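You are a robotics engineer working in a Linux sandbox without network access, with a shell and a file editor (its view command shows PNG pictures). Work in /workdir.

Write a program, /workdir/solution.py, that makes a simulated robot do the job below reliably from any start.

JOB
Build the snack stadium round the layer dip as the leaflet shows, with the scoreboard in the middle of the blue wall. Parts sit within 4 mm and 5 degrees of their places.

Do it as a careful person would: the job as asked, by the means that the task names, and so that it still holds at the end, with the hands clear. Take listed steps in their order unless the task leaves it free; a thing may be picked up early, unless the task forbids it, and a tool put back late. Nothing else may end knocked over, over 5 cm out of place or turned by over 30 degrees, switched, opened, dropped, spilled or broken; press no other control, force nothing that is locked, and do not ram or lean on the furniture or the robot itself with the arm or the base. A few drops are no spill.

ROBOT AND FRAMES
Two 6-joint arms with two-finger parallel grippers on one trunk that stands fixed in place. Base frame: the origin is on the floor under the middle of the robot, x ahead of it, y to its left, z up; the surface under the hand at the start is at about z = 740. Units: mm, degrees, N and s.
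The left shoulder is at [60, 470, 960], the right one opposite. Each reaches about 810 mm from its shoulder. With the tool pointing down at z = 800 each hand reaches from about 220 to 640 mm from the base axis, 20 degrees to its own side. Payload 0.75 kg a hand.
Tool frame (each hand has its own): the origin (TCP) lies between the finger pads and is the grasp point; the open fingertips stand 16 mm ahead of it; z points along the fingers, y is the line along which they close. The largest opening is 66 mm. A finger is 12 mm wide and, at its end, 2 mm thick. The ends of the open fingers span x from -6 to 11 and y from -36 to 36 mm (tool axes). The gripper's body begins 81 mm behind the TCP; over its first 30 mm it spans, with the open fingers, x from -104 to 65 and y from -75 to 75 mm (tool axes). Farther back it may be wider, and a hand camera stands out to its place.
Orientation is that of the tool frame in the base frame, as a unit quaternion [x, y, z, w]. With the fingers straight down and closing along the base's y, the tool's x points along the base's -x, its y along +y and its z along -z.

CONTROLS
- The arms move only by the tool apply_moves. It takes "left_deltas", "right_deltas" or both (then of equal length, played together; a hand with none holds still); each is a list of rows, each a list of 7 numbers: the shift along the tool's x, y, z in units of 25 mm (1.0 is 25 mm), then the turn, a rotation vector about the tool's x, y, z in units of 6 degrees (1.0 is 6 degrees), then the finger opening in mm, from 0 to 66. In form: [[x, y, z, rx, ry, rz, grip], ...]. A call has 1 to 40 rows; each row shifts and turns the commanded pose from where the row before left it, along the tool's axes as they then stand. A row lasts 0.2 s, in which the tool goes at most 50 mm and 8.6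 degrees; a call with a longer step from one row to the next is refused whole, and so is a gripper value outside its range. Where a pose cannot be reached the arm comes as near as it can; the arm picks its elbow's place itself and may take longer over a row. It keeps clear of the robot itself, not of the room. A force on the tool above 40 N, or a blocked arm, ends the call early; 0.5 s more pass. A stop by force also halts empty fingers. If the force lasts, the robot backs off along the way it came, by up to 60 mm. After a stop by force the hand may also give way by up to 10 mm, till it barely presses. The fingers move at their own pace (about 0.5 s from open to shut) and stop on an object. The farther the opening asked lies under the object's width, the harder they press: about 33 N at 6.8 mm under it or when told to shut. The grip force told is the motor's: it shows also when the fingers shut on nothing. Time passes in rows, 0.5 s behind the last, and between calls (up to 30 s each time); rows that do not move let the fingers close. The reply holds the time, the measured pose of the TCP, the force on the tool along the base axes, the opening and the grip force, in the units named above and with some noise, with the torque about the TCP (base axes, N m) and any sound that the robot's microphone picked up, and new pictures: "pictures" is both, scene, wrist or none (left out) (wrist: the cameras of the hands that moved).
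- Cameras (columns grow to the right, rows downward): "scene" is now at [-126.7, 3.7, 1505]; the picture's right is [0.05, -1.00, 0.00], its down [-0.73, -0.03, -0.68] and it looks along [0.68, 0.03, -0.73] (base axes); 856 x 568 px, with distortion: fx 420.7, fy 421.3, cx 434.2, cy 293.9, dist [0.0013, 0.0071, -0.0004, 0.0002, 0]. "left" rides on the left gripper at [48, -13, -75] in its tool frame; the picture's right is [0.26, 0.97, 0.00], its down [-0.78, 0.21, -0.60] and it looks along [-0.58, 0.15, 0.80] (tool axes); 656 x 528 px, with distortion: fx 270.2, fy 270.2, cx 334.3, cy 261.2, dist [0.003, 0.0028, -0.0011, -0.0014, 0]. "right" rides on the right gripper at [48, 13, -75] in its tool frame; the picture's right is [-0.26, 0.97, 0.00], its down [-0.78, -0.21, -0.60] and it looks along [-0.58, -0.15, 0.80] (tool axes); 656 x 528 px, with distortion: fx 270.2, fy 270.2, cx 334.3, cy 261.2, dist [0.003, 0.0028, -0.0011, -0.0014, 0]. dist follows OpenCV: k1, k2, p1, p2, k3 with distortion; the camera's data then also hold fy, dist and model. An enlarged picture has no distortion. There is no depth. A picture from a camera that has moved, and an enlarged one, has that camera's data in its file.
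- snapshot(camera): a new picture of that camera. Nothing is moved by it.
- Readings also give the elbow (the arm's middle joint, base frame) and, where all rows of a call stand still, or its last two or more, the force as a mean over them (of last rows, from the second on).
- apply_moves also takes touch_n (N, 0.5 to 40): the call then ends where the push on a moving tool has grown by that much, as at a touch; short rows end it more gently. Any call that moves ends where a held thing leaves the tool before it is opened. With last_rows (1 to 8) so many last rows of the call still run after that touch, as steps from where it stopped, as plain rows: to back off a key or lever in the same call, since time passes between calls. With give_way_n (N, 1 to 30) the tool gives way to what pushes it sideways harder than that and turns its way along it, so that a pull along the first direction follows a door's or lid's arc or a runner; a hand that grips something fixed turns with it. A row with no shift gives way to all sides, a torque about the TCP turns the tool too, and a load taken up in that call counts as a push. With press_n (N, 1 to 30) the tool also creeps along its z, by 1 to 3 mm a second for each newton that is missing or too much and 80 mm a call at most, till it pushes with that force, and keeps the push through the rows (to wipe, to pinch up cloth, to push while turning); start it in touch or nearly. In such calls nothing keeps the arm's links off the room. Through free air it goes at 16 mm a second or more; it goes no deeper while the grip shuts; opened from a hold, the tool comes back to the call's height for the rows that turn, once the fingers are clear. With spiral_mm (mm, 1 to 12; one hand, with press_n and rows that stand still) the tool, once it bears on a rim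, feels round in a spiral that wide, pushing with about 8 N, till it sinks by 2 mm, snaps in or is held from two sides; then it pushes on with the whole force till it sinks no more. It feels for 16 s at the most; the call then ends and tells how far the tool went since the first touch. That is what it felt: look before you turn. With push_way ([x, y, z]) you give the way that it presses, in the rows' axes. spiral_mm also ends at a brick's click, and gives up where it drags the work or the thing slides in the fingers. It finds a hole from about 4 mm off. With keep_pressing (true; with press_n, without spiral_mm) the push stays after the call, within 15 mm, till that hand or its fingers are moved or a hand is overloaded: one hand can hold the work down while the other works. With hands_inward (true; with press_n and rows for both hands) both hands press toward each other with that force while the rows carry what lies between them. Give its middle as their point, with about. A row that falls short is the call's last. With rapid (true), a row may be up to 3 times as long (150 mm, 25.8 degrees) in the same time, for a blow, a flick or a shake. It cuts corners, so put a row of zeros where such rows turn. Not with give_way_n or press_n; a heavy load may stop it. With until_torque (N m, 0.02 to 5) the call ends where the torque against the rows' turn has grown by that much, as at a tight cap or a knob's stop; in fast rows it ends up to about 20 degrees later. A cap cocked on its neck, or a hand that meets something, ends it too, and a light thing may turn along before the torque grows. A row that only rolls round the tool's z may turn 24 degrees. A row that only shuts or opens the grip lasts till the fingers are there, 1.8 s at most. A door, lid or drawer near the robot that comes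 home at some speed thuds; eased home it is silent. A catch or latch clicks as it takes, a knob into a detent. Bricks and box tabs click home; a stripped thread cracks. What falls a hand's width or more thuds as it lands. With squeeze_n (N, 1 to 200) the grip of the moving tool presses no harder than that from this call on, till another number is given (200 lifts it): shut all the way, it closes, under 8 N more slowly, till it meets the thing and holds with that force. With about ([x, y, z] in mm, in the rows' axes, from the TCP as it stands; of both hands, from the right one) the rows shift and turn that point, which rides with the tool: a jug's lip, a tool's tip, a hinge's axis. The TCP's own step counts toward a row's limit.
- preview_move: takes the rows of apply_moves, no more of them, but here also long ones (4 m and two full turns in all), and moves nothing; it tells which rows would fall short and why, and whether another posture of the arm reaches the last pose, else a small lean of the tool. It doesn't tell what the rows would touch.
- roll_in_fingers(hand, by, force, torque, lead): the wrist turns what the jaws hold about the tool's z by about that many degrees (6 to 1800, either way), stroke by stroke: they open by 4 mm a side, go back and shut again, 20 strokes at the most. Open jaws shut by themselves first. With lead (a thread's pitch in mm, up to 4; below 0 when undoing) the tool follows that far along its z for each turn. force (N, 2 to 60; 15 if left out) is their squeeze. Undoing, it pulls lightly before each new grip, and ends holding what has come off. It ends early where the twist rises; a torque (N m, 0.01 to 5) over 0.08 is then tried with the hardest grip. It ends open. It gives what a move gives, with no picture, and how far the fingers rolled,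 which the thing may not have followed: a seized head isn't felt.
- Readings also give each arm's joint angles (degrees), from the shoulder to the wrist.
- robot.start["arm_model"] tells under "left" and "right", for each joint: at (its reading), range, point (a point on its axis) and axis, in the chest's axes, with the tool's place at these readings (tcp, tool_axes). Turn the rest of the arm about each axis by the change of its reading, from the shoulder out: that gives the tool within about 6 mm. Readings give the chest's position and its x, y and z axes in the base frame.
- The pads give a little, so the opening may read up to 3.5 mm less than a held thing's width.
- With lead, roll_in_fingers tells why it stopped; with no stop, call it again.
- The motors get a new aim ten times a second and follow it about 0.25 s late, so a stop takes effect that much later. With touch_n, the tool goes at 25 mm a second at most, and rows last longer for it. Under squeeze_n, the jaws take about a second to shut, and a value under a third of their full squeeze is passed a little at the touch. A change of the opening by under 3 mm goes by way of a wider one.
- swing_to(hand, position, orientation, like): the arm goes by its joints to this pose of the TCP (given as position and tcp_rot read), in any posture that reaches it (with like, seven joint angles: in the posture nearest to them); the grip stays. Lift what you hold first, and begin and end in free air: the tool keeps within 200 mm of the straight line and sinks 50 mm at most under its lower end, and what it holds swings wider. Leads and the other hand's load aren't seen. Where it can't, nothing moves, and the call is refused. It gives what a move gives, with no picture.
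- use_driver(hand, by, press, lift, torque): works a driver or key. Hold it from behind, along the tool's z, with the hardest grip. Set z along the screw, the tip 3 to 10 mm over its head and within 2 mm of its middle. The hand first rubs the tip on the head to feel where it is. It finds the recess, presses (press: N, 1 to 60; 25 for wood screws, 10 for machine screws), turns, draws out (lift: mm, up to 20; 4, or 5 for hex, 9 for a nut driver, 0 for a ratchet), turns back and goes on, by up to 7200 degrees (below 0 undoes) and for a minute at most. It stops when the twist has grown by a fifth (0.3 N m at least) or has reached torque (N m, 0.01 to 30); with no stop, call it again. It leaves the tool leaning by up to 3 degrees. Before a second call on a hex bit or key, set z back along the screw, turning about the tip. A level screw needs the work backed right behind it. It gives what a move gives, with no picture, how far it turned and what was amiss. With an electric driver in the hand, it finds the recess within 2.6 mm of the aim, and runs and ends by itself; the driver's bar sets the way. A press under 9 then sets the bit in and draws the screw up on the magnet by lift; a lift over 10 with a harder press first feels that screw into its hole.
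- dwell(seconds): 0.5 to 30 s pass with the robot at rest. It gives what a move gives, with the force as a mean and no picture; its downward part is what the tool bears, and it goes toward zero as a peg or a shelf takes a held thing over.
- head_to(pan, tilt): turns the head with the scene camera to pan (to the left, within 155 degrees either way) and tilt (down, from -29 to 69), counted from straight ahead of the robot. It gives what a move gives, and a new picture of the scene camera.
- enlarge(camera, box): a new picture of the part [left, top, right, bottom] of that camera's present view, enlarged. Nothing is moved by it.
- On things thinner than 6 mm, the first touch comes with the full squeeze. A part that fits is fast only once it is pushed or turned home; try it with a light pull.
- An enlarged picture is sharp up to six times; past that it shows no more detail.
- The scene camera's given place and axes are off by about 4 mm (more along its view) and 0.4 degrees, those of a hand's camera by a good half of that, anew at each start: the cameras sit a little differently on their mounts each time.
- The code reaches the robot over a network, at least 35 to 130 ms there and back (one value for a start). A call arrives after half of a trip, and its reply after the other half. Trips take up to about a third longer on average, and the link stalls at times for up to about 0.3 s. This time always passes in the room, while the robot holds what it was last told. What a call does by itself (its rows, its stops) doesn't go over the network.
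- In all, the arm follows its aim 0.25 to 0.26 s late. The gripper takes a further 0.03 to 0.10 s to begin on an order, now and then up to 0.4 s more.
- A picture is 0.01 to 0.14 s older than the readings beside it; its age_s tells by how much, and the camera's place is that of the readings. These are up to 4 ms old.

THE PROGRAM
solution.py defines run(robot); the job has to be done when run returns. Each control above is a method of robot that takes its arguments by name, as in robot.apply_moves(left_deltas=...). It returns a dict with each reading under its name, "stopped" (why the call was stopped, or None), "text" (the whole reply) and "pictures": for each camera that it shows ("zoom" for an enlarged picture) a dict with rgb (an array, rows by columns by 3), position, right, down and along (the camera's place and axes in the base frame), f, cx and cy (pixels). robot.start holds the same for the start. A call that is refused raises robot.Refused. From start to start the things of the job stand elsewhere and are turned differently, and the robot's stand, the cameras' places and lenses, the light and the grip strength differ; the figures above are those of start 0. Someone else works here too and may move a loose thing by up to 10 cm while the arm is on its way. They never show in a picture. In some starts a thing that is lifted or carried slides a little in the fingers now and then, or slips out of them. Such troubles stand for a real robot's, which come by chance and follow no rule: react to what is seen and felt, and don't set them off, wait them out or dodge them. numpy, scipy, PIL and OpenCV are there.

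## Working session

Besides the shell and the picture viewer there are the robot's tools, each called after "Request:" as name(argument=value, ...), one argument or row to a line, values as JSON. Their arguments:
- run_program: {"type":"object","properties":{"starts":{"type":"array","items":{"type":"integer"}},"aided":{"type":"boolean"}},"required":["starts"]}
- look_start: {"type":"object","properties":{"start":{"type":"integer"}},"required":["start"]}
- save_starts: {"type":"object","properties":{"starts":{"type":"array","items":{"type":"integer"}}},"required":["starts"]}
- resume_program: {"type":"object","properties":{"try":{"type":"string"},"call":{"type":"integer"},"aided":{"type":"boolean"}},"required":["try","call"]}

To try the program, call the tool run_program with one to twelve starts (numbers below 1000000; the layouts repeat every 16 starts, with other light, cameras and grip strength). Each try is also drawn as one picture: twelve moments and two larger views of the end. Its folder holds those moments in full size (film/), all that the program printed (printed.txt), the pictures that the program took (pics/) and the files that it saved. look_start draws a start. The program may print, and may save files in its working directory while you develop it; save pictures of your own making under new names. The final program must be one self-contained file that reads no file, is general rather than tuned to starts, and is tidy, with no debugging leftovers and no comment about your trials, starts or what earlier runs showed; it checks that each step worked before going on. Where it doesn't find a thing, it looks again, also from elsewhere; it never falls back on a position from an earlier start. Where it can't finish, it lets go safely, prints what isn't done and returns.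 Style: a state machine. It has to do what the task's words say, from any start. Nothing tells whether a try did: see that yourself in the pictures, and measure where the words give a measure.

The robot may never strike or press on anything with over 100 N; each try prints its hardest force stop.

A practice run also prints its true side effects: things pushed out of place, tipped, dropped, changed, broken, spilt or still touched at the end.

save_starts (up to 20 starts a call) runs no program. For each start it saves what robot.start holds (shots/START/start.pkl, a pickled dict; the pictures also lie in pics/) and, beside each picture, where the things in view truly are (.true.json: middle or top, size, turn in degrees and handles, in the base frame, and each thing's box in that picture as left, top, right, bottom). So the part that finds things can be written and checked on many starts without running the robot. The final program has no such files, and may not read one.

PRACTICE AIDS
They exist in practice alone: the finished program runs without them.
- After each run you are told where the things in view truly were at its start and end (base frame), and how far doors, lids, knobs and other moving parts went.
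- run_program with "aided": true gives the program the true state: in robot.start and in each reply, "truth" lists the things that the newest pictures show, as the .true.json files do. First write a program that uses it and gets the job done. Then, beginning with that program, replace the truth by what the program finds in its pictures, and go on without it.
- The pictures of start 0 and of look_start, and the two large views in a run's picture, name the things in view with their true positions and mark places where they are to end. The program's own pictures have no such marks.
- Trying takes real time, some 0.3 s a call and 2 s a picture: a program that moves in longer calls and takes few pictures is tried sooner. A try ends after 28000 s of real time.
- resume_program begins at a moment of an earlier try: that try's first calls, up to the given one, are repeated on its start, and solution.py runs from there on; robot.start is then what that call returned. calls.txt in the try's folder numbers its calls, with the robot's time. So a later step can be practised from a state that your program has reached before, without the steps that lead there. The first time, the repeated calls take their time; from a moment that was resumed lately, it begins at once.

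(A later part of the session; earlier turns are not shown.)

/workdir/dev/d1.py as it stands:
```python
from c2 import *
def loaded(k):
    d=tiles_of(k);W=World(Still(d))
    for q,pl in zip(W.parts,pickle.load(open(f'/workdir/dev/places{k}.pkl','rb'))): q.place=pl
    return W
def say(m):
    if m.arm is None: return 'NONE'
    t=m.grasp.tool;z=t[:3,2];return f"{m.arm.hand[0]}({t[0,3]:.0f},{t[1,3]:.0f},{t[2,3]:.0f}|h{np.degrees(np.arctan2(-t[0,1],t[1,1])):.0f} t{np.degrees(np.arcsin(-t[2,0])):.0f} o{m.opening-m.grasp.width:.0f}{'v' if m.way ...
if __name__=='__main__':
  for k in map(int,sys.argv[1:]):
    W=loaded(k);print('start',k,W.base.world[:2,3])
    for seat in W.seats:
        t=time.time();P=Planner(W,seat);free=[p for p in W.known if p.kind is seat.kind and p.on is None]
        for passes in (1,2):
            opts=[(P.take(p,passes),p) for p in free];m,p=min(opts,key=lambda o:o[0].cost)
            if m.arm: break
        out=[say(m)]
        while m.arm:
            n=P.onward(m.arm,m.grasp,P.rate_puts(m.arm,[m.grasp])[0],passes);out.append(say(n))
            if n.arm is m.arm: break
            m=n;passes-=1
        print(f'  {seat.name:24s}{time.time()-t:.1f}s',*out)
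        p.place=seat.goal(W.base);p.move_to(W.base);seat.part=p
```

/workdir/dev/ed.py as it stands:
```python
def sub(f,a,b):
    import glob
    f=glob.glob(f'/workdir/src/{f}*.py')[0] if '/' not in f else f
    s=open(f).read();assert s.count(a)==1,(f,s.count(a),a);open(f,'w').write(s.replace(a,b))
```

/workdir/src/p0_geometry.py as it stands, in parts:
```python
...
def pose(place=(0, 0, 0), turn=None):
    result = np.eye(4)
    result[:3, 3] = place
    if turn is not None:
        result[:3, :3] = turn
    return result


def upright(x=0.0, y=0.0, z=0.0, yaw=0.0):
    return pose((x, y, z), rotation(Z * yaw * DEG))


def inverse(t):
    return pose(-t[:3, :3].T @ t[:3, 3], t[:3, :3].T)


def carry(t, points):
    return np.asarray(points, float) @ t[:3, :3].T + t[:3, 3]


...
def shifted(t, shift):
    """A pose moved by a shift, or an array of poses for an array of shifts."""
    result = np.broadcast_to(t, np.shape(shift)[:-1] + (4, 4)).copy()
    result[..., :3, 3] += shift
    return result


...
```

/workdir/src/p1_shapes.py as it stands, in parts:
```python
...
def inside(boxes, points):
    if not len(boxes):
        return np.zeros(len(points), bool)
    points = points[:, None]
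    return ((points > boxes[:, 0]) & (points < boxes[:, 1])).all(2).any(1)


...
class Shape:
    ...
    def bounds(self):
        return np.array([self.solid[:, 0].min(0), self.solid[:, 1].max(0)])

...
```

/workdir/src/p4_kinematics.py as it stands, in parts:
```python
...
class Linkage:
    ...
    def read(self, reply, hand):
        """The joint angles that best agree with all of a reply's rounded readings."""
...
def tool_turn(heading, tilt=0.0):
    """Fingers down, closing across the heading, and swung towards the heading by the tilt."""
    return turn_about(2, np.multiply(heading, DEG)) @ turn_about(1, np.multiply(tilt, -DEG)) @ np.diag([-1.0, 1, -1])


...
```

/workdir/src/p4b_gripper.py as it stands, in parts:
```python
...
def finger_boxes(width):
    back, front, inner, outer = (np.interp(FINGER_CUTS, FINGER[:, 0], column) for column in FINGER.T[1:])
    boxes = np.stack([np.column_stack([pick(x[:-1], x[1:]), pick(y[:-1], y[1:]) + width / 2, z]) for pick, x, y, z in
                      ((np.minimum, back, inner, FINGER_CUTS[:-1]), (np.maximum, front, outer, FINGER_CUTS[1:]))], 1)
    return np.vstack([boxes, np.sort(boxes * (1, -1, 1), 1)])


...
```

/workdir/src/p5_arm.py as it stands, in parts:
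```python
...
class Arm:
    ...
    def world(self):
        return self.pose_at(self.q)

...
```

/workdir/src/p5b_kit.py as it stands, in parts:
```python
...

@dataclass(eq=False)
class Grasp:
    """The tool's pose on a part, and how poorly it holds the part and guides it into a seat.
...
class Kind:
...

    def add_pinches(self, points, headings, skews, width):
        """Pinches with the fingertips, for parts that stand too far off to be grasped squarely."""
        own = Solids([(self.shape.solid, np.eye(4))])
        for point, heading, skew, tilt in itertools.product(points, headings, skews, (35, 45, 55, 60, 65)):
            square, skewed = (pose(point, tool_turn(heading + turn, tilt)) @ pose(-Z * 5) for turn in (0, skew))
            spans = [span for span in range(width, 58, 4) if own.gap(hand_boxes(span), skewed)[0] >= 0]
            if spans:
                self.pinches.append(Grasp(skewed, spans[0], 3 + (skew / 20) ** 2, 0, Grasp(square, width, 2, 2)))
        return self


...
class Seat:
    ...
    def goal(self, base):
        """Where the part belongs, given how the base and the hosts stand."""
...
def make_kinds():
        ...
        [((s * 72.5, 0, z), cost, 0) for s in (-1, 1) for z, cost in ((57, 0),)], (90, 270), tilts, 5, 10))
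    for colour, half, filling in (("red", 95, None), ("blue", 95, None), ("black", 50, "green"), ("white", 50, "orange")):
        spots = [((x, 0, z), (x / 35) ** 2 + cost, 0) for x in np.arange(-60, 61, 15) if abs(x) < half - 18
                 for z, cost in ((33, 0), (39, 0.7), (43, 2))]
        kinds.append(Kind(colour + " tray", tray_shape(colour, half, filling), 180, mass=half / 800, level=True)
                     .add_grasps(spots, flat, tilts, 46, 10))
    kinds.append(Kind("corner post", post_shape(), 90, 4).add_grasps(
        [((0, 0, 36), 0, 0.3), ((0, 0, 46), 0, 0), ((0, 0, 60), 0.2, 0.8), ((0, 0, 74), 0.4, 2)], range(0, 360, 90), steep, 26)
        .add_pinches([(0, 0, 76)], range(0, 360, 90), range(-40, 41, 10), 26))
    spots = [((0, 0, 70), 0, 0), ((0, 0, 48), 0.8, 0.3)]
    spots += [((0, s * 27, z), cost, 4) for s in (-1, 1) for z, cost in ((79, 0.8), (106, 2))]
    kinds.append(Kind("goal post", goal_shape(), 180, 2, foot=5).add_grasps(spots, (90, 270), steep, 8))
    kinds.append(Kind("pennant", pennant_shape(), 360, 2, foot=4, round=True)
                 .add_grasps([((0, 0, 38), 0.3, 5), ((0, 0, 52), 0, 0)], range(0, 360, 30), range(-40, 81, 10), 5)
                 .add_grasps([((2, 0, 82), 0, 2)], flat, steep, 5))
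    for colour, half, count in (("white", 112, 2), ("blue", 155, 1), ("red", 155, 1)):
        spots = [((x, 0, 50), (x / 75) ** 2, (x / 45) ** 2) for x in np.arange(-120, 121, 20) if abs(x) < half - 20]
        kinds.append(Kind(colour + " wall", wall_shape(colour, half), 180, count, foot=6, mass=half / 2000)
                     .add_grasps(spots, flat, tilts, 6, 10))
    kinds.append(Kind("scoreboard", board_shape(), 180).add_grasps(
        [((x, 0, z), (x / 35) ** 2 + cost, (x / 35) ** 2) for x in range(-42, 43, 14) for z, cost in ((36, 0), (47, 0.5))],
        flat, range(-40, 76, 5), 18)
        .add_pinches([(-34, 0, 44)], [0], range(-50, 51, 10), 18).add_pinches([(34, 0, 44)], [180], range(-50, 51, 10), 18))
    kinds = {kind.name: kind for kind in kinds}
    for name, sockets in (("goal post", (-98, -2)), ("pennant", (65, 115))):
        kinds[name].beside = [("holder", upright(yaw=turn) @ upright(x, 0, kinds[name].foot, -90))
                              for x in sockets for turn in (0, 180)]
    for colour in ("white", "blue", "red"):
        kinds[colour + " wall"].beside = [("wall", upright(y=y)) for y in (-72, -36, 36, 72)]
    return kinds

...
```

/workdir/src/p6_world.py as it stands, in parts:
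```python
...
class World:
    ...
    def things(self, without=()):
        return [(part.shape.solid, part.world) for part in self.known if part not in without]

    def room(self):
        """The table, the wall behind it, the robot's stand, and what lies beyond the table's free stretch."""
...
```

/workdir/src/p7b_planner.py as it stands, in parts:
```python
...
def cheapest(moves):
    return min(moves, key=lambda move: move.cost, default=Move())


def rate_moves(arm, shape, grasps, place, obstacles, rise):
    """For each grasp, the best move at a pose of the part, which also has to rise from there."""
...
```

```bash
cd /workdir/dev; export OMP_NUM_THREADS=1; python3 - <<'E'
from ed import sub
s=open('../src/p5b_kit.py').read()
i=s.index('    def add_pinches');j=s.index('@dataclass(eq=False)\nclass Seat')
s=s[:i]+'''    def add_pinches(self, spots, skews, width):
        """Pinches with the fingertips, for parts that stand too far off to be grasped squarely.

        Spots are a point for the fingertips and the heading of a square grasp."""
        body = np.stack(np.meshgrid(*(np.linspace(low, high, 15) for low, high in self.shape.bounds.T)), -1).reshape(-1, 3)
        between = finger_boxes(0)[:len(FINGER_CUTS) - 1] + [(-2, -99, 0), (2, 99, 2)]
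        for (point, heading), skew, tilt, spin in itertools.product(spots, skews, range(15, 70, 10), (0, 180)):
            square, skewed = (pose(point, tool_turn(heading + turn, tilt)) @ upright(z=-14, yaw=spin) for turn in (0, skew))
            points = carry(inverse(skewed), body)
            across = points[inside(between, points), 1]
            if np.ptp(across) < WIDEST - 14:
                skewed = skewed @ pose(Y * (across.min() + across.max()) / 2)
                self.pinches.append(Grasp(skewed, 4 * np.ceil(np.ptp(across) / 4), 3 + (skew / 20) ** 2, 0, Grasp(square, width, 2, 2)))
        return self


'''+s[j:]
open('../src/p5b_kit.py','w').write(s)
sub('p5b','''.add_pinches([(0, 0, 76)], range(0, 360, 90), range(-40, 41, 10), 26))''','''.add_pinches([(carry(upright(yaw=turn), (8, 0, 70)), turn) for turn in range(0, 360, 90)], range(-40, 41, 10), 26))''')
sub('p5b','''.add_pinches([(-34, 0, 44)], [0], range(-50, 51, 10), 18).add_pinches([(34, 0, 44)], [180], range(-50, 51, 10), 18))''','''.add_pinches([((-s * 23, 0, 38), 90 - 90 * s) for s in (-1, 1)], range(-60, 61, 10), 18))''')
E
cat > d4.py <<'E'
from d1 import *
for k in map(int,sys.argv[1:]):
    W=loaded(k);print('start',k,W.base.world[:2,3])
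    free=[p for p in W.known if p.kind.pinches]
    for p in free:
        idx=[i for i,s in enumerate(W.seats) if s.kind is p.kind][0]
        built=[(s.kind.shape.solid,s.goal(W.base)) for s in W.seats[:idx]]
        gone=[q for q in W.known if any(s.kind is q.kind for s in W.seats[:idx])]
        def best(gr,ob): return cheapest([replace(m,cost=m.cost+g.holding) for a in W.arms for g,m in zip(gr,rate_moves(a,p.shape,gr,p.world,W.room()+ob,30))])
        later=best(p.kind.grasps,built+W.things(gone+free))
        if later.cost>5:
            allg=p.kind.grasps+p.kind.pinches
            print(f'   {p.name[:5]}{p.world[:2,3].round()} later',say(later),'now',say(best(allg,W.things([p]))),'alone',say(best(allg,W.things(free))),'bare',say(best(allg,W.things(W.parts[1:]))))
            if p.name=='scoreboard':
              H=[q for q in W.known if q.name in('holder','pennant','goal post')]
              print('        ',*[f'{d}'+say(best(allg,W.things(free+H)+[(q.shape.solid,shifted(q.world,np.array(d))) for q in H])) for d in ((-45,0,0),(0,45,0),(-32,32,0))])
E
python3 d4.py 0 1 2 3 4 5 6 7 >o1 & python3 d4.py 8 9 10 11 12 13 14 15 >o2; wait; cat o1 o2
```

```text
start 0 [477.78 -61.1 ]
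   corne[767. 238.] later NONE now l(-1,4,78|h100 t-55 o16v)6.0 alone l(-1,5,76|h-80 t65 o16v)5.7 bare l(-1,5,76|h-80 t65 o16v)5.7
   score[698. 112.] later NONE now l(25,12,46|h-120 t55 o14v)13.7 alone l(35,1,46|h-170 t55 o16v)4.2 bare l(35,1,46|h-170 t55 o16v)4.2
         (-45, 0, 0)l(35,1,46|h-170 t55 o16v)4.2 (0, 45, 0)l(35,1,46|h-170 t55 o16v)4.2 (-32, 32, 0)l(35,1,46|h-170 t55 o16v)4.2
start 1 [481.6   48.15]
   corne[736. 183.] later NONE now l(-1,5,76|h-80 t65 o16v)4.8 alone l(-1,5,76|h-80 t65 o16v)4.8 bare l(-1,5,76|h-80 t65 o16v)4.8
   score[668. 336.] later l(42,0,47|h-0 t-30 o16z)6.2 now l(29,0,51|h10 t-25 o16z)3.6 alone l(31,0,49|h-170 t35 o16v)3.3 bare l(31,1,49|h10 t-35 o16v)3.3
         (-45, 0, 0)l(31,0,49|h-170 t35 o16v)3.3 (0, 45, 0)l(31,0,49|h-170 t35 o16v)3.3 (-32, 32, 0)l(31,0,49|h-170 t35 o16v)3.3
start 2 [486.76 -62.84]
   score[691.  83.] later NONE now NONE alone NONE bare l(31,8,46|h-130 t55 o16v)12.0
         (-45, 0, 0)l(31,8,46|h-130 t55 o16v)12.0 (0, 45, 0)l(31,8,46|h-130 t55 o16v)12.0 (-32, 32, 0)l(31,8,46|h-130 t55 o16v)12.0
start 3 [482.16 -20.12]
start 4 [ 481.75 -162.01]
   corne[718. 137.] later l(0,0,74|h-90 t60 o16z)5.5 now l(-1,4,78|h-80 t55 o16v)4.5 alone l(-1,4,78|h-80 t55 o16v)4.5 bare l(-1,4,78|h-80 t55 o16v)4.5
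   score[631.  50.] later NONE now NONE alone NONE bare l(-28,0,47|h-0 t50 o16z)2.4
         (-45, 0, 0)l(-14,0,47|h-0 t50 o16v)4.0 (0, 45, 0)l(-31,0,49|h-20 t35 o16v)5.1 (-32, 32, 0)l(-14,0,47|h-0 t50 o16v)4.0
start 5 [481.23 -60.91]
start 6 [445.59  34.76]
start 7 [428.76  -7.75]
   score[658.  96.] later NONE now l(29,6,49|h-130 t35 o16z)10.7 alone l(29,6,49|h-130 t35 o16z)10.7 bare l(34,4,46|h-150 t55 o16z)5.5
         (-45, 0, 0)l(33,3,48|h-150 t45 o16z)5.8 (0, 45, 0)l(34,4,46|h-150 t55 o16v)5.6 (-32, 32, 0)l(34,4,46|h-150 t55 o16v)5.5
start 8 [482.91 -61.09]
start 9 [497.55 -69.38]
start 10 [487.36 -63.85]
   corne[680. -35.] later NONE now r(-5,1,76|h-10 t65 o16v)8.9 alone r(-5,1,76|h-10 t65 o16v)8.9 bare r(-5,1,76|h-10 t65 o16v)8.9
   score[657. 187.] later NONE now l(-22,7,51|h-60 t25 o14z)13.1 alone l(-22,7,51|h-60 t25 o14z)13.1 bare l(-31,6,48|h-40 t45 o16v)7.5
         (-45, 0, 0)l(-31,3,49|h-40 t35 o16z)10.3 (0, 45, 0)NONE (-32, 32, 0)l(-26,6,51|h130 t-25 o16z)12.8
start 11 [483.33 -55.11]
   corne[688.  57.] later NONE now l(-5,3,76|h-30 t65 o16v)9.5 alone l(-5,3,76|h-30 t65 o16v)9.5 bare l(-5,3,76|h-30 t65 o16v)8.9
start 12 [494.7  -64.18]
   score[728. 161.] later NONE now NONE alone NONE bare l(-31,8,46|h-50 t55 o16v)12.5
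         (-45, 0, 0)l(-31,8,46|h-50 t55 o16v)12.5 (0, 45, 0)l(-24,11,48|h-60 t45 o14v)17.3 (-32, 32, 0)l(-31,8,46|h-50 t55 o16v)12.5
start 13 [507.   -63.84]
   score[713. 155.] later NONE now l(-26,8,49|h-60 t35 o10v)19.0 alone l(-26,8,49|h-60 t35 o16v)17.2 bare l(-35,2,46|h-20 t55 o16v)4.9
         (-45, 0, 0)l(-35,2,46|h-20 t55 o16v)4.9 (0, 45, 0)l(-33,3,48|h-30 t45 o16v)5.6 (-32, 32, 0)l(-35,2,46|h-20 t55 o16v)4.9
start 14 [425.44  -8.84]
start 15 [524.39  -5.12]
   corne[713. 132.] later NONE now l(-2,1,80|h-20 t45 o16v)6.4 alone l(-2,1,80|h-20 t45 o16v)6.4 bare l(0,0,74|h-0 t60 o16z)3.3
   score[722. 277.] later NONE now l(24,11,48|h-120 t45 o14v)14.4 alone l(24,11,48|h-120 t45 o14v)14.4 bare l(34,4,46|h-150 t55 o16z)6.3
         (-45, 0, 0)l(24,11,48|h-120 t45 o14v)14.4 (0, 45, 0)NONE (-32, 32, 0)l(22,7,51|h-120 t25 o14z)15.5
```

```bash
cd /workdir; wc -l src/*.py dev/*.py; cat src/p0*.py src/p1*.py src/p2*.py
```

```text
    97 src/p0_geometry.py
   119 src/p1_shapes.py
   132 src/p2_parts.py
   287 src/p3_vision.py
    92 src/p3b_search.py
    95 src/p4_kinematics.py
    82 src/p4b_gripper.py
   214 src/p5_arm.py
   150 src/p5b_kit.py
   224 src/p6_world.py
    88 src/p7_motion.py
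   159 src/p7b_planner.py
    13 dev/a1.py
    44 dev/a10.py
    24 dev/a11.py
    19 dev/a2.py
    54 dev/a3.py
    26 dev/a4.py
     9 dev/a5.py
    24 dev/a6.py
    21 dev/a7.py
    17 dev/a8.py
     8 dev/a9.py
     8 dev/b1.py
    17 dev/b10.py
    12 dev/b11.py
    10 dev/b12.py
    19 dev/b13.py
    20 dev/b14.py
    12 dev/b2.py
     8 dev/b3.py
    17 dev/b4.py
    24 dev/b5.py
    33 dev/b6.py
     9 dev/b7.py
     4 dev/b8.py
    15 dev/b9.py
    12 dev/c1.py
    22 dev/c2.py
    17 dev/c3.py
    23 dev/d1.py
    15 dev/d2.py
     9 dev/d3.py
    16 dev/d4.py
    34 dev/dry.py
    18 dev/e1.py
    31 dev/e2.py
    30 dev/e3.py
    56 dev/e4.py
   152 dev/e5.py
    55 dev/e6.py
    26 dev/e7.py
    14 dev/e8.py
     4 dev/ed.py
    41 dev/explib.py
    36 dev/kin.py
   103 dev/lib.py
    12 dev/pano.py
     7 dev/t0.py
    15 dev/t1.py
    14 dev/view.py
    96 dev/xlib.py
  3064 total
"""Builds the snack stadium with two arms, guided by the head and hand cameras."""

import copy
import heapq
import itertools
from dataclasses import dataclass, field, replace
from enum import Enum, auto

import cv2
import numpy as np
from scipy.optimize import least_squares
from scipy.spatial.transform import Rotation

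# ---------------------------------------------------------------------------
# Poses: 4 x 4 matrices, millimetres
# ---------------------------------------------------------------------------

X, Y, Z = np.eye(3)
DEG = np.pi / 180


def unit(v):
    return v / np.maximum(np.linalg.norm(v, axis=-1, keepdims=True), 1e-12)


def rotation(vector):
    return cv2.Rodrigues(np.asarray(vector, float))[0]


def rotation_vector(matrix):
    skew = np.array([matrix[2, 1] - matrix[1, 2], matrix[0, 2] - matrix[2, 0], matrix[1, 0] - matrix[0, 1]]) / 2
    cosine = (np.trace(matrix[:3, :3]) - 1) / 2
    if cosine < -0.9:
        return Rotation.from_matrix(matrix[:3, :3]).as_rotvec()
    return unit(skew) * np.arctan2(np.linalg.norm(skew), cosine)


def pose(place=(0, 0, 0), turn=None):
    result = np.eye(4)
    result[:3, 3] = place
    if turn is not None:
        result[:3, :3] = turn
    return result


def upright(x=0.0, y=0.0, z=0.0, yaw=0.0):
    return pose((x, y, z), rotation(Z * yaw * DEG))


def inverse(t):
    return pose(-t[:3, :3].T @ t[:3, 3], t[:3, :3].T)


def carry(t, points):
    return np.asarray(points, float) @ t[:3, :3].T + t[:3, 3]


def nudged(t, twist):
    """Shift a pose and turn it about its own origin, both in its parent's axes."""
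    return pose(t[:3, 3] + twist[:3], rotation(twist[3:]) @ t[:3, :3])


def shifted(t, shift):
    """A pose moved by a shift, or an array of poses for an array of shifts."""
    result = np.broadcast_to(t, np.shape(shift)[:-1] + (4, 4)).copy()
    result[..., :3, 3] += shift
    return result


def twist_between(a, b):
    return np.r_[b[:3, 3] - a[:3, 3], rotation_vector(b[:3, :3] @ a[:3, :3].T)]


def gap_between(a, b):
    """Distance in mm and angle in degrees from one pose to another."""
    twist = twist_between(a, b)
    return np.linalg.norm(twist[:3]), np.linalg.norm(twist[3:]) / DEG


def yaw_of(t):
    return np.arctan2(t[1, 0], t[0, 0]) / DEG


def lean_of(t):
    return np.arccos(np.clip(t[2, 2], -1, 1)) / DEG


def wrapped(angle, period=360.0):
    return (angle + period / 2) % period - period / 2


def spread(shift=(0, 0, 0), turn=(0, 0, 0)):
    """Columns that span a pose's uncertainty, from deviations in mm and degrees."""
    sigma = np.r_[np.broadcast_to(shift, 3), np.broadcast_to(turn, 3) * DEG]
    return np.diag(sigma)[:, sigma > 0]


# ---------------------------------------------------------------------------
# Shapes: boxes that hide and collide, and sample points on the edges to be seen
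# ---------------------------------------------------------------------------

def box(x, y, z, at=(0, 0)):
    """A box from its half sizes in x and y and its range in z."""
    return np.array([[at[0] - x, at[1] - y, z[0]], [at[0] + x, at[1] + y, z[1]]], float)


def inside(boxes, points):
    if not len(boxes):
        return np.zeros(len(points), bool)
    points = points[:, None]
    return ((points > boxes[:, 0]) & (points < boxes[:, 1])).all(2).any(1)


def without(block, hole):
    """The boxes that remain of a box when another is cut out of it."""
    if (hole[1] <= block[0]).any() or (hole[0] >= block[1]).any():
        return [block]
    pieces, rest = [], block.copy()
    for axis in (2, 1, 0):
        for side in (0, 1):
            if rest[0, axis] < hole[side, axis] < rest[1, axis]:
                piece = rest.copy()
                piece[1 - side, axis] = rest[side, axis] = hole[side, axis]
                pieces.append(piece)
    return pieces


class Shape:
    """Each edge sample has a point, a direction, the normals of its two faces and a radius.

    A badge is a point with a colour that tells the shape from others like it."""

    def __init__(self, colour, blocks=(), holes=(), radius=0.0, corner=0.0, step=2.5, keep=None):
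        self.step = step
        self.colour = colour
        self.badge = None
        boxes = list(blocks)
        for hole in holes:
            boxes = [piece for block in boxes for piece in without(block, hole)]
        self.boxes = self.solid = np.array(boxes).reshape(-1, 2, 3)
        self.point, self.along, self.first, self.second = np.zeros((4, 0, 3))
        self.radius, self.kind, self.paint = np.zeros(0), np.zeros(0, int), np.zeros(0, int)
        for block in [*blocks, *holes]:
            for axis in range(3):
                self._add_box_edges(block, axis, radius, corner, keep)

    def _add_box_edges(self, block, axis, radius, corner, keep):
        one, two = [a for a in range(3) if a != axis]
        radius, trim = (corner, radius) if axis == 2 else (radius, corner)
        for i, j in itertools.product((0, 1), repeat=2):
            ends = block.copy()
            ends[:, one], ends[:, two] = block[i, one], block[j, two]
            ends[:, axis] += (trim, -trim)
            points = self._points_between(*ends)
            signs = list(itertools.product((-1, 1), repeat=2))
            normals = [(s * np.eye(3)[one], t * np.eye(3)[two]) for s, t in signs]
            filled = np.array([inside(self.boxes, points - 0.05 * (a + b)) for a, b in normals])
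            for full, (a, b) in zip(filled, normals):
                chosen = full & (filled.sum(0) == 1)
                if keep is not None:
                    chosen &= keep(points, axis)
                self._append(points[chosen], np.eye(3)[axis], a, b, radius, CORNER, self.colour)

    def _points_between(self, a, b):
        count = max(1, round(np.linalg.norm(b - a) / self.step) - 1)
        return a + (b - a) * np.linspace(0, 1, count + 2)[1:-1, None]

    def _append(self, points, along, first, second, radius, kind, colour):
        ones = np.ones(len(points), int)
        self.point = np.vstack([self.point, points - radius * (first + second)])
        self.along = np.vstack([self.along, np.outer(ones, along)])
        self.first = np.vstack([self.first, np.outer(ones, first)])
        self.second = np.vstack([self.second, np.outer(ones, second)])
        self.radius = np.r_[self.radius, ones * radius]
        self.kind = np.r_[self.kind, ones * kind]
        self.paint = np.r_[self.paint, ones * list(COLOURS).index(colour)]

    def add_edge(self, a, b, first, second, radius=0.0, kind=None, colour=None):
        a, b = np.array(a, float), np.array(b, float)
        self._append(self._points_between(a, b), unit(b - a), first, second, radius,
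                     CORNER if kind is None else kind, colour or self.colour)

    def add_rod(self, a, b, radius, colour=None):
        for start, end in ((a, b), (b, a)):
            self.add_edge(start, end, np.zeros(3), np.zeros(3), radius, ROD, colour)
        ends = np.array([a, b], float)
        margin = radius * (1 - np.abs(unit(ends[1] - ends[0])))
        self.boxes = np.vstack([self.boxes, [[ends.min(0) - 0.7 * margin, ends.max(0) + 0.7 * margin]]])
        self.solid = np.vstack([self.solid, [[ends.min(0) - margin, ends.max(0) + margin]]])

    def add_ring(self, z, radius, at=(0, 0), face=1, inward=False):
        """The rim of a round end that faces up or down, or of a round hole."""
        for angle in np.arange(12) * np.pi / 6:
            out = np.array([np.cos(angle), np.sin(angle), 0])
            self._append((out * radius + (*at, z))[None], np.cross(Z, out), face * Z,
                         -out if inward else out, 0.0, BRINK if inward else CORNER, self.colour)

    def add_outline(self, corners, normal, colour=None, kind=None):
        """The border of a flat patch whose corners run anticlockwise round its normal."""
        corners = np.array(corners, float)
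        for a, b in zip(corners, np.roll(corners, -1, 0)):
            self.add_edge(a, b, normal, unit(np.cross(b - a, normal)),
                          kind=PATCH if kind is None else kind, colour=colour)

    @property
    def bounds(self):
        return np.array([self.solid[:, 0].min(0), self.solid[:, 1].max(0)])

    @property
    def corners(self):
        return np.array(list(itertools.product(*self.bounds.T)))


# Kinds of edges: between two faces, the same where only one face shows, along a round bar, round a flat patch, round a hollow.
CORNER, HORIZON, ROD, PATCH, BRINK = range(5)

# Colours after white balance: log(red / green), log(blue / green), their tolerances,
# and the range of brightness against the table's white.
COLOURS = {
    "bamboo": (0.24, -0.50, 0.10, 0.16, 0.25, 1.6),
    "walnut": (0.31, -0.36, 0.10, 0.14, 0.10, 1.2),
    "teak": (0.33, -0.42, 0.10, 0.14, 0.15, 1.4),
    "red": (1.05, -0.14, 0.35, 0.20, 0.10, 1.3),
    "blue": (-0.35, 0.60, 0.22, 0.26, 0.08, 1.3),
    "white": (0.0, 0.0, 0.08, 0.10, 0.40, 3.0),
    "black": (0.0, 0.0, 0.14, 0.16, 0.0, 0.42),
    "yellow": (0.24, -1.35, 0.14, 0.40, 0.25, 1.8),
    "orange": (0.70, -0.86, 0.18, 0.32, 0.20, 1.6),
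    "green": (-0.20, -0.65, 0.12, 0.35, 0.20, 1.8),
    "cream": (0.0, 0.0, 0.14, 0.22, 0.40, 3.0),
}

BASE_TOP = 21.0
FLOOR = 9.0
POST_AT = (163.0, 120.0)
GOAL_AT = 90.0
SIDE_TRAY_AT = 84.0
END_TRAY_AT = 127.0


def base_shape():
    hollows = [(76, 46, 0, 0)]
    for s in (-1, 1):
        hollows += [(96, 24, 0, s * SIDE_TRAY_AT), (24, 51, s * END_TRAY_AT, 0),
                    (6.6, 6.6, s * GOAL_AT, 0)]
        hollows += [(13.6, 13.6, s * POST_AT[0], t * POST_AT[1]) for t in (-1, 1)]
    shape = Shape("bamboo", [box(185, 142, (0, BASE_TOP))],
                  [box(x, y, (FLOOR, 30), at) for x, y, *at in hollows],
                  step=4.0, keep=lambda points, axis: (np.abs(points[:, :2]) > (184, 141)).any(1)
                  & (points[:, 2] > 1))
    for x, y, u, v in hollows:
        shape.step = 2.0 if x < 20 else 4.0
        shape.add_outline([(u - x, v - y, BASE_TOP), (u - x, v + y, BASE_TOP),
                           (u + x, v + y, BASE_TOP), (u + x, v - y, BASE_TOP)], Z, kind=BRINK)
    return shape


def dish_shape():
    shape = Shape("green", [box(70.4, 40.5, (2, 33.7))], keep=lambda points, axis: False)
    for s in (-1, 1):
        near, far = sorted((s * 54.3, s * 70.1))
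        shape.add_outline([(near, -39, 33.8), (far, -39, 33.8), (far, 39, 33.8), (near, 39, 33.8)], Z, "red")
        shape.add_edge((-52, s * 40.5, 33.7), (52, s * 40.5, 33.7), Z, s * Y, kind=HORIZON)
        for height, way, colour in ((24.6, -1, "green"), (15.9, 1, "cream")):
            shape.add_edge((-66, s * 40.5, height), (66, s * 40.5, height), s * Y, way * Z, kind=PATCH, colour=colour)
            shape.add_edge((s * 70.4, -36, height), (s * 70.4, 36, height), s * X, way * Z, kind=PATCH, colour=colour)
    shape.step = 6.0
    for x in np.arange(-3, 4) * 17.0:
        shape.add_rod((x, -37, 33.8), (x, 37, 33.8), 1.05, colour="cream")
    shape.solid = np.array(without(box(75, 45, (0, 42)), box(70, 40, (34, 50)))
                           + [box(2.5, 20, (42, 60), (s * 72.5, 0)) for s in (-1, 1)])
    return shape


def tray_shape(colour, half, filling=None):
    shape = Shape(colour, [box(half, 23, (0, 40.4))], radius=1.0, corner=4.0)
    shape.badge = filling and ((0, 0, 41), filling)
    for axis, s in itertools.product((X, Y), (-1, 1)):
        inner, along = np.array([half - 1.6, 21.4, 0]), X + Y - axis
        middle, run = s * axis * inner + 40.4 * Z, along * (inner - 3)
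        shape.add_edge(middle - run, middle + run, Z, -s * axis, kind=HORIZON)
    return shape


def goal_shape():
    shape = Shape("yellow", [box(6, 6, (0, 28))], step=1.5)
    shape.add_rod((0, 0, 28), (0, 0, 72), 4.0)
    shape.add_rod((0, -26, 75), (0, 26, 75), 3.0)
    for s in (-1, 1):
        shape.add_rod((0, s * 28.2, 77), (0, s * 28.2, 122), 3.0)
        shape.add_ring(122, 3.0, at=(0, s * 28.2))
    return shape


def post_shape():
    corners = list(itertools.product((-8.45, 8.45), repeat=2))
    shape = Shape("walnut", [box(13, 13, (0, 12)), box(7, 7, (12, 79))] + [box(4.55, 4.55, (12, 81), at) for at in corners],
                  step=1.5, keep=lambda points, axis: (axis == 2) | (points[:, 2] < 80))
    for x, y in corners:
        for axis, s in itertools.product((X, Y), (-1, 1)):
            middle, run = (x, y, 84) + s * 3.3 * axis, 3.3 * (X + Y - axis)
            shape.add_edge(middle - run, middle + run, Z, s * axis, kind=HORIZON)
    shape.add_ring(79, 2.9, inward=True)
    shape.solid = np.array([box(13, 13, (0, 84))])
    return shape


def wall_shape(colour, half):
    return Shape(colour, [box(half, 3, (0, 64.5))])


def board_shape():
    return Shape("black", [box(42, 9, (0, 51))], [box(50, 4, (-1, 14))], step=1.5)


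def pennant_shape():
    shape = Shape("walnut", step=1.5)
    shape.add_rod((0, 0, 0), (0, 0, 95), 2.5)
    shape.add_ring(95, 2.5)
    shape.add_ring(0, 2.5, face=-1)
    for z, way in ((68.0, -1), (93.0, 1)):
        root, tip = np.array([3, 0, z]), np.array([45.5, 0, 80.5 + way * 0.5])
        for s in (-1, 1):
            shape.add_edge(root + s * Y, tip + s * Y, s * Y, way * unit(np.cross(tip - root, Y)), kind=HORIZON, colour="orange")
    shape.solid = np.array([box(2.5, 2.5, (0, 95))]
                           + [box(7, 1, (68 + 4 * k, 93 - 4 * k), (9.5 + 14 * k, 0)) for k in range(3)])
    shape.badge = ((16, 0, 80.5), "orange")
    return shape



def holder_shape():
    shape = Shape("teak", [box(135, 16, (0, 24))], step=4.0)
    shape.solid = np.array([box(135, 4.5, (0, 24), (0, s * 11.5)) for s in (-1, 1)])
    return shape


def leaflet_shape():
    shape = Shape("white", step=8.0)
    top, normal = np.array([0, 162, 255]), unit(np.array([0, -255, 162]))
    shape.add_outline([(-212, 0, 2), (212, 0, 2), top + (212, 0, 2), top + (-212, 0, 2)], normal)
    for x in (-203, -101.5, 0, 101.5, 203):
        shape.add_rod((x, 0, 2) + 0.04 * top, (x, 0, 2) + 0.88 * top, 0.0, "cream")
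    shape.boxes = np.array([box(212, 1, (0, 1))])
    shape.solid = np.array([box(214, 110 - 13.5 * k, (0, 43 * k + 43), (0, 110 + 13.5 * k)) for k in range(6)])
    return shape
```

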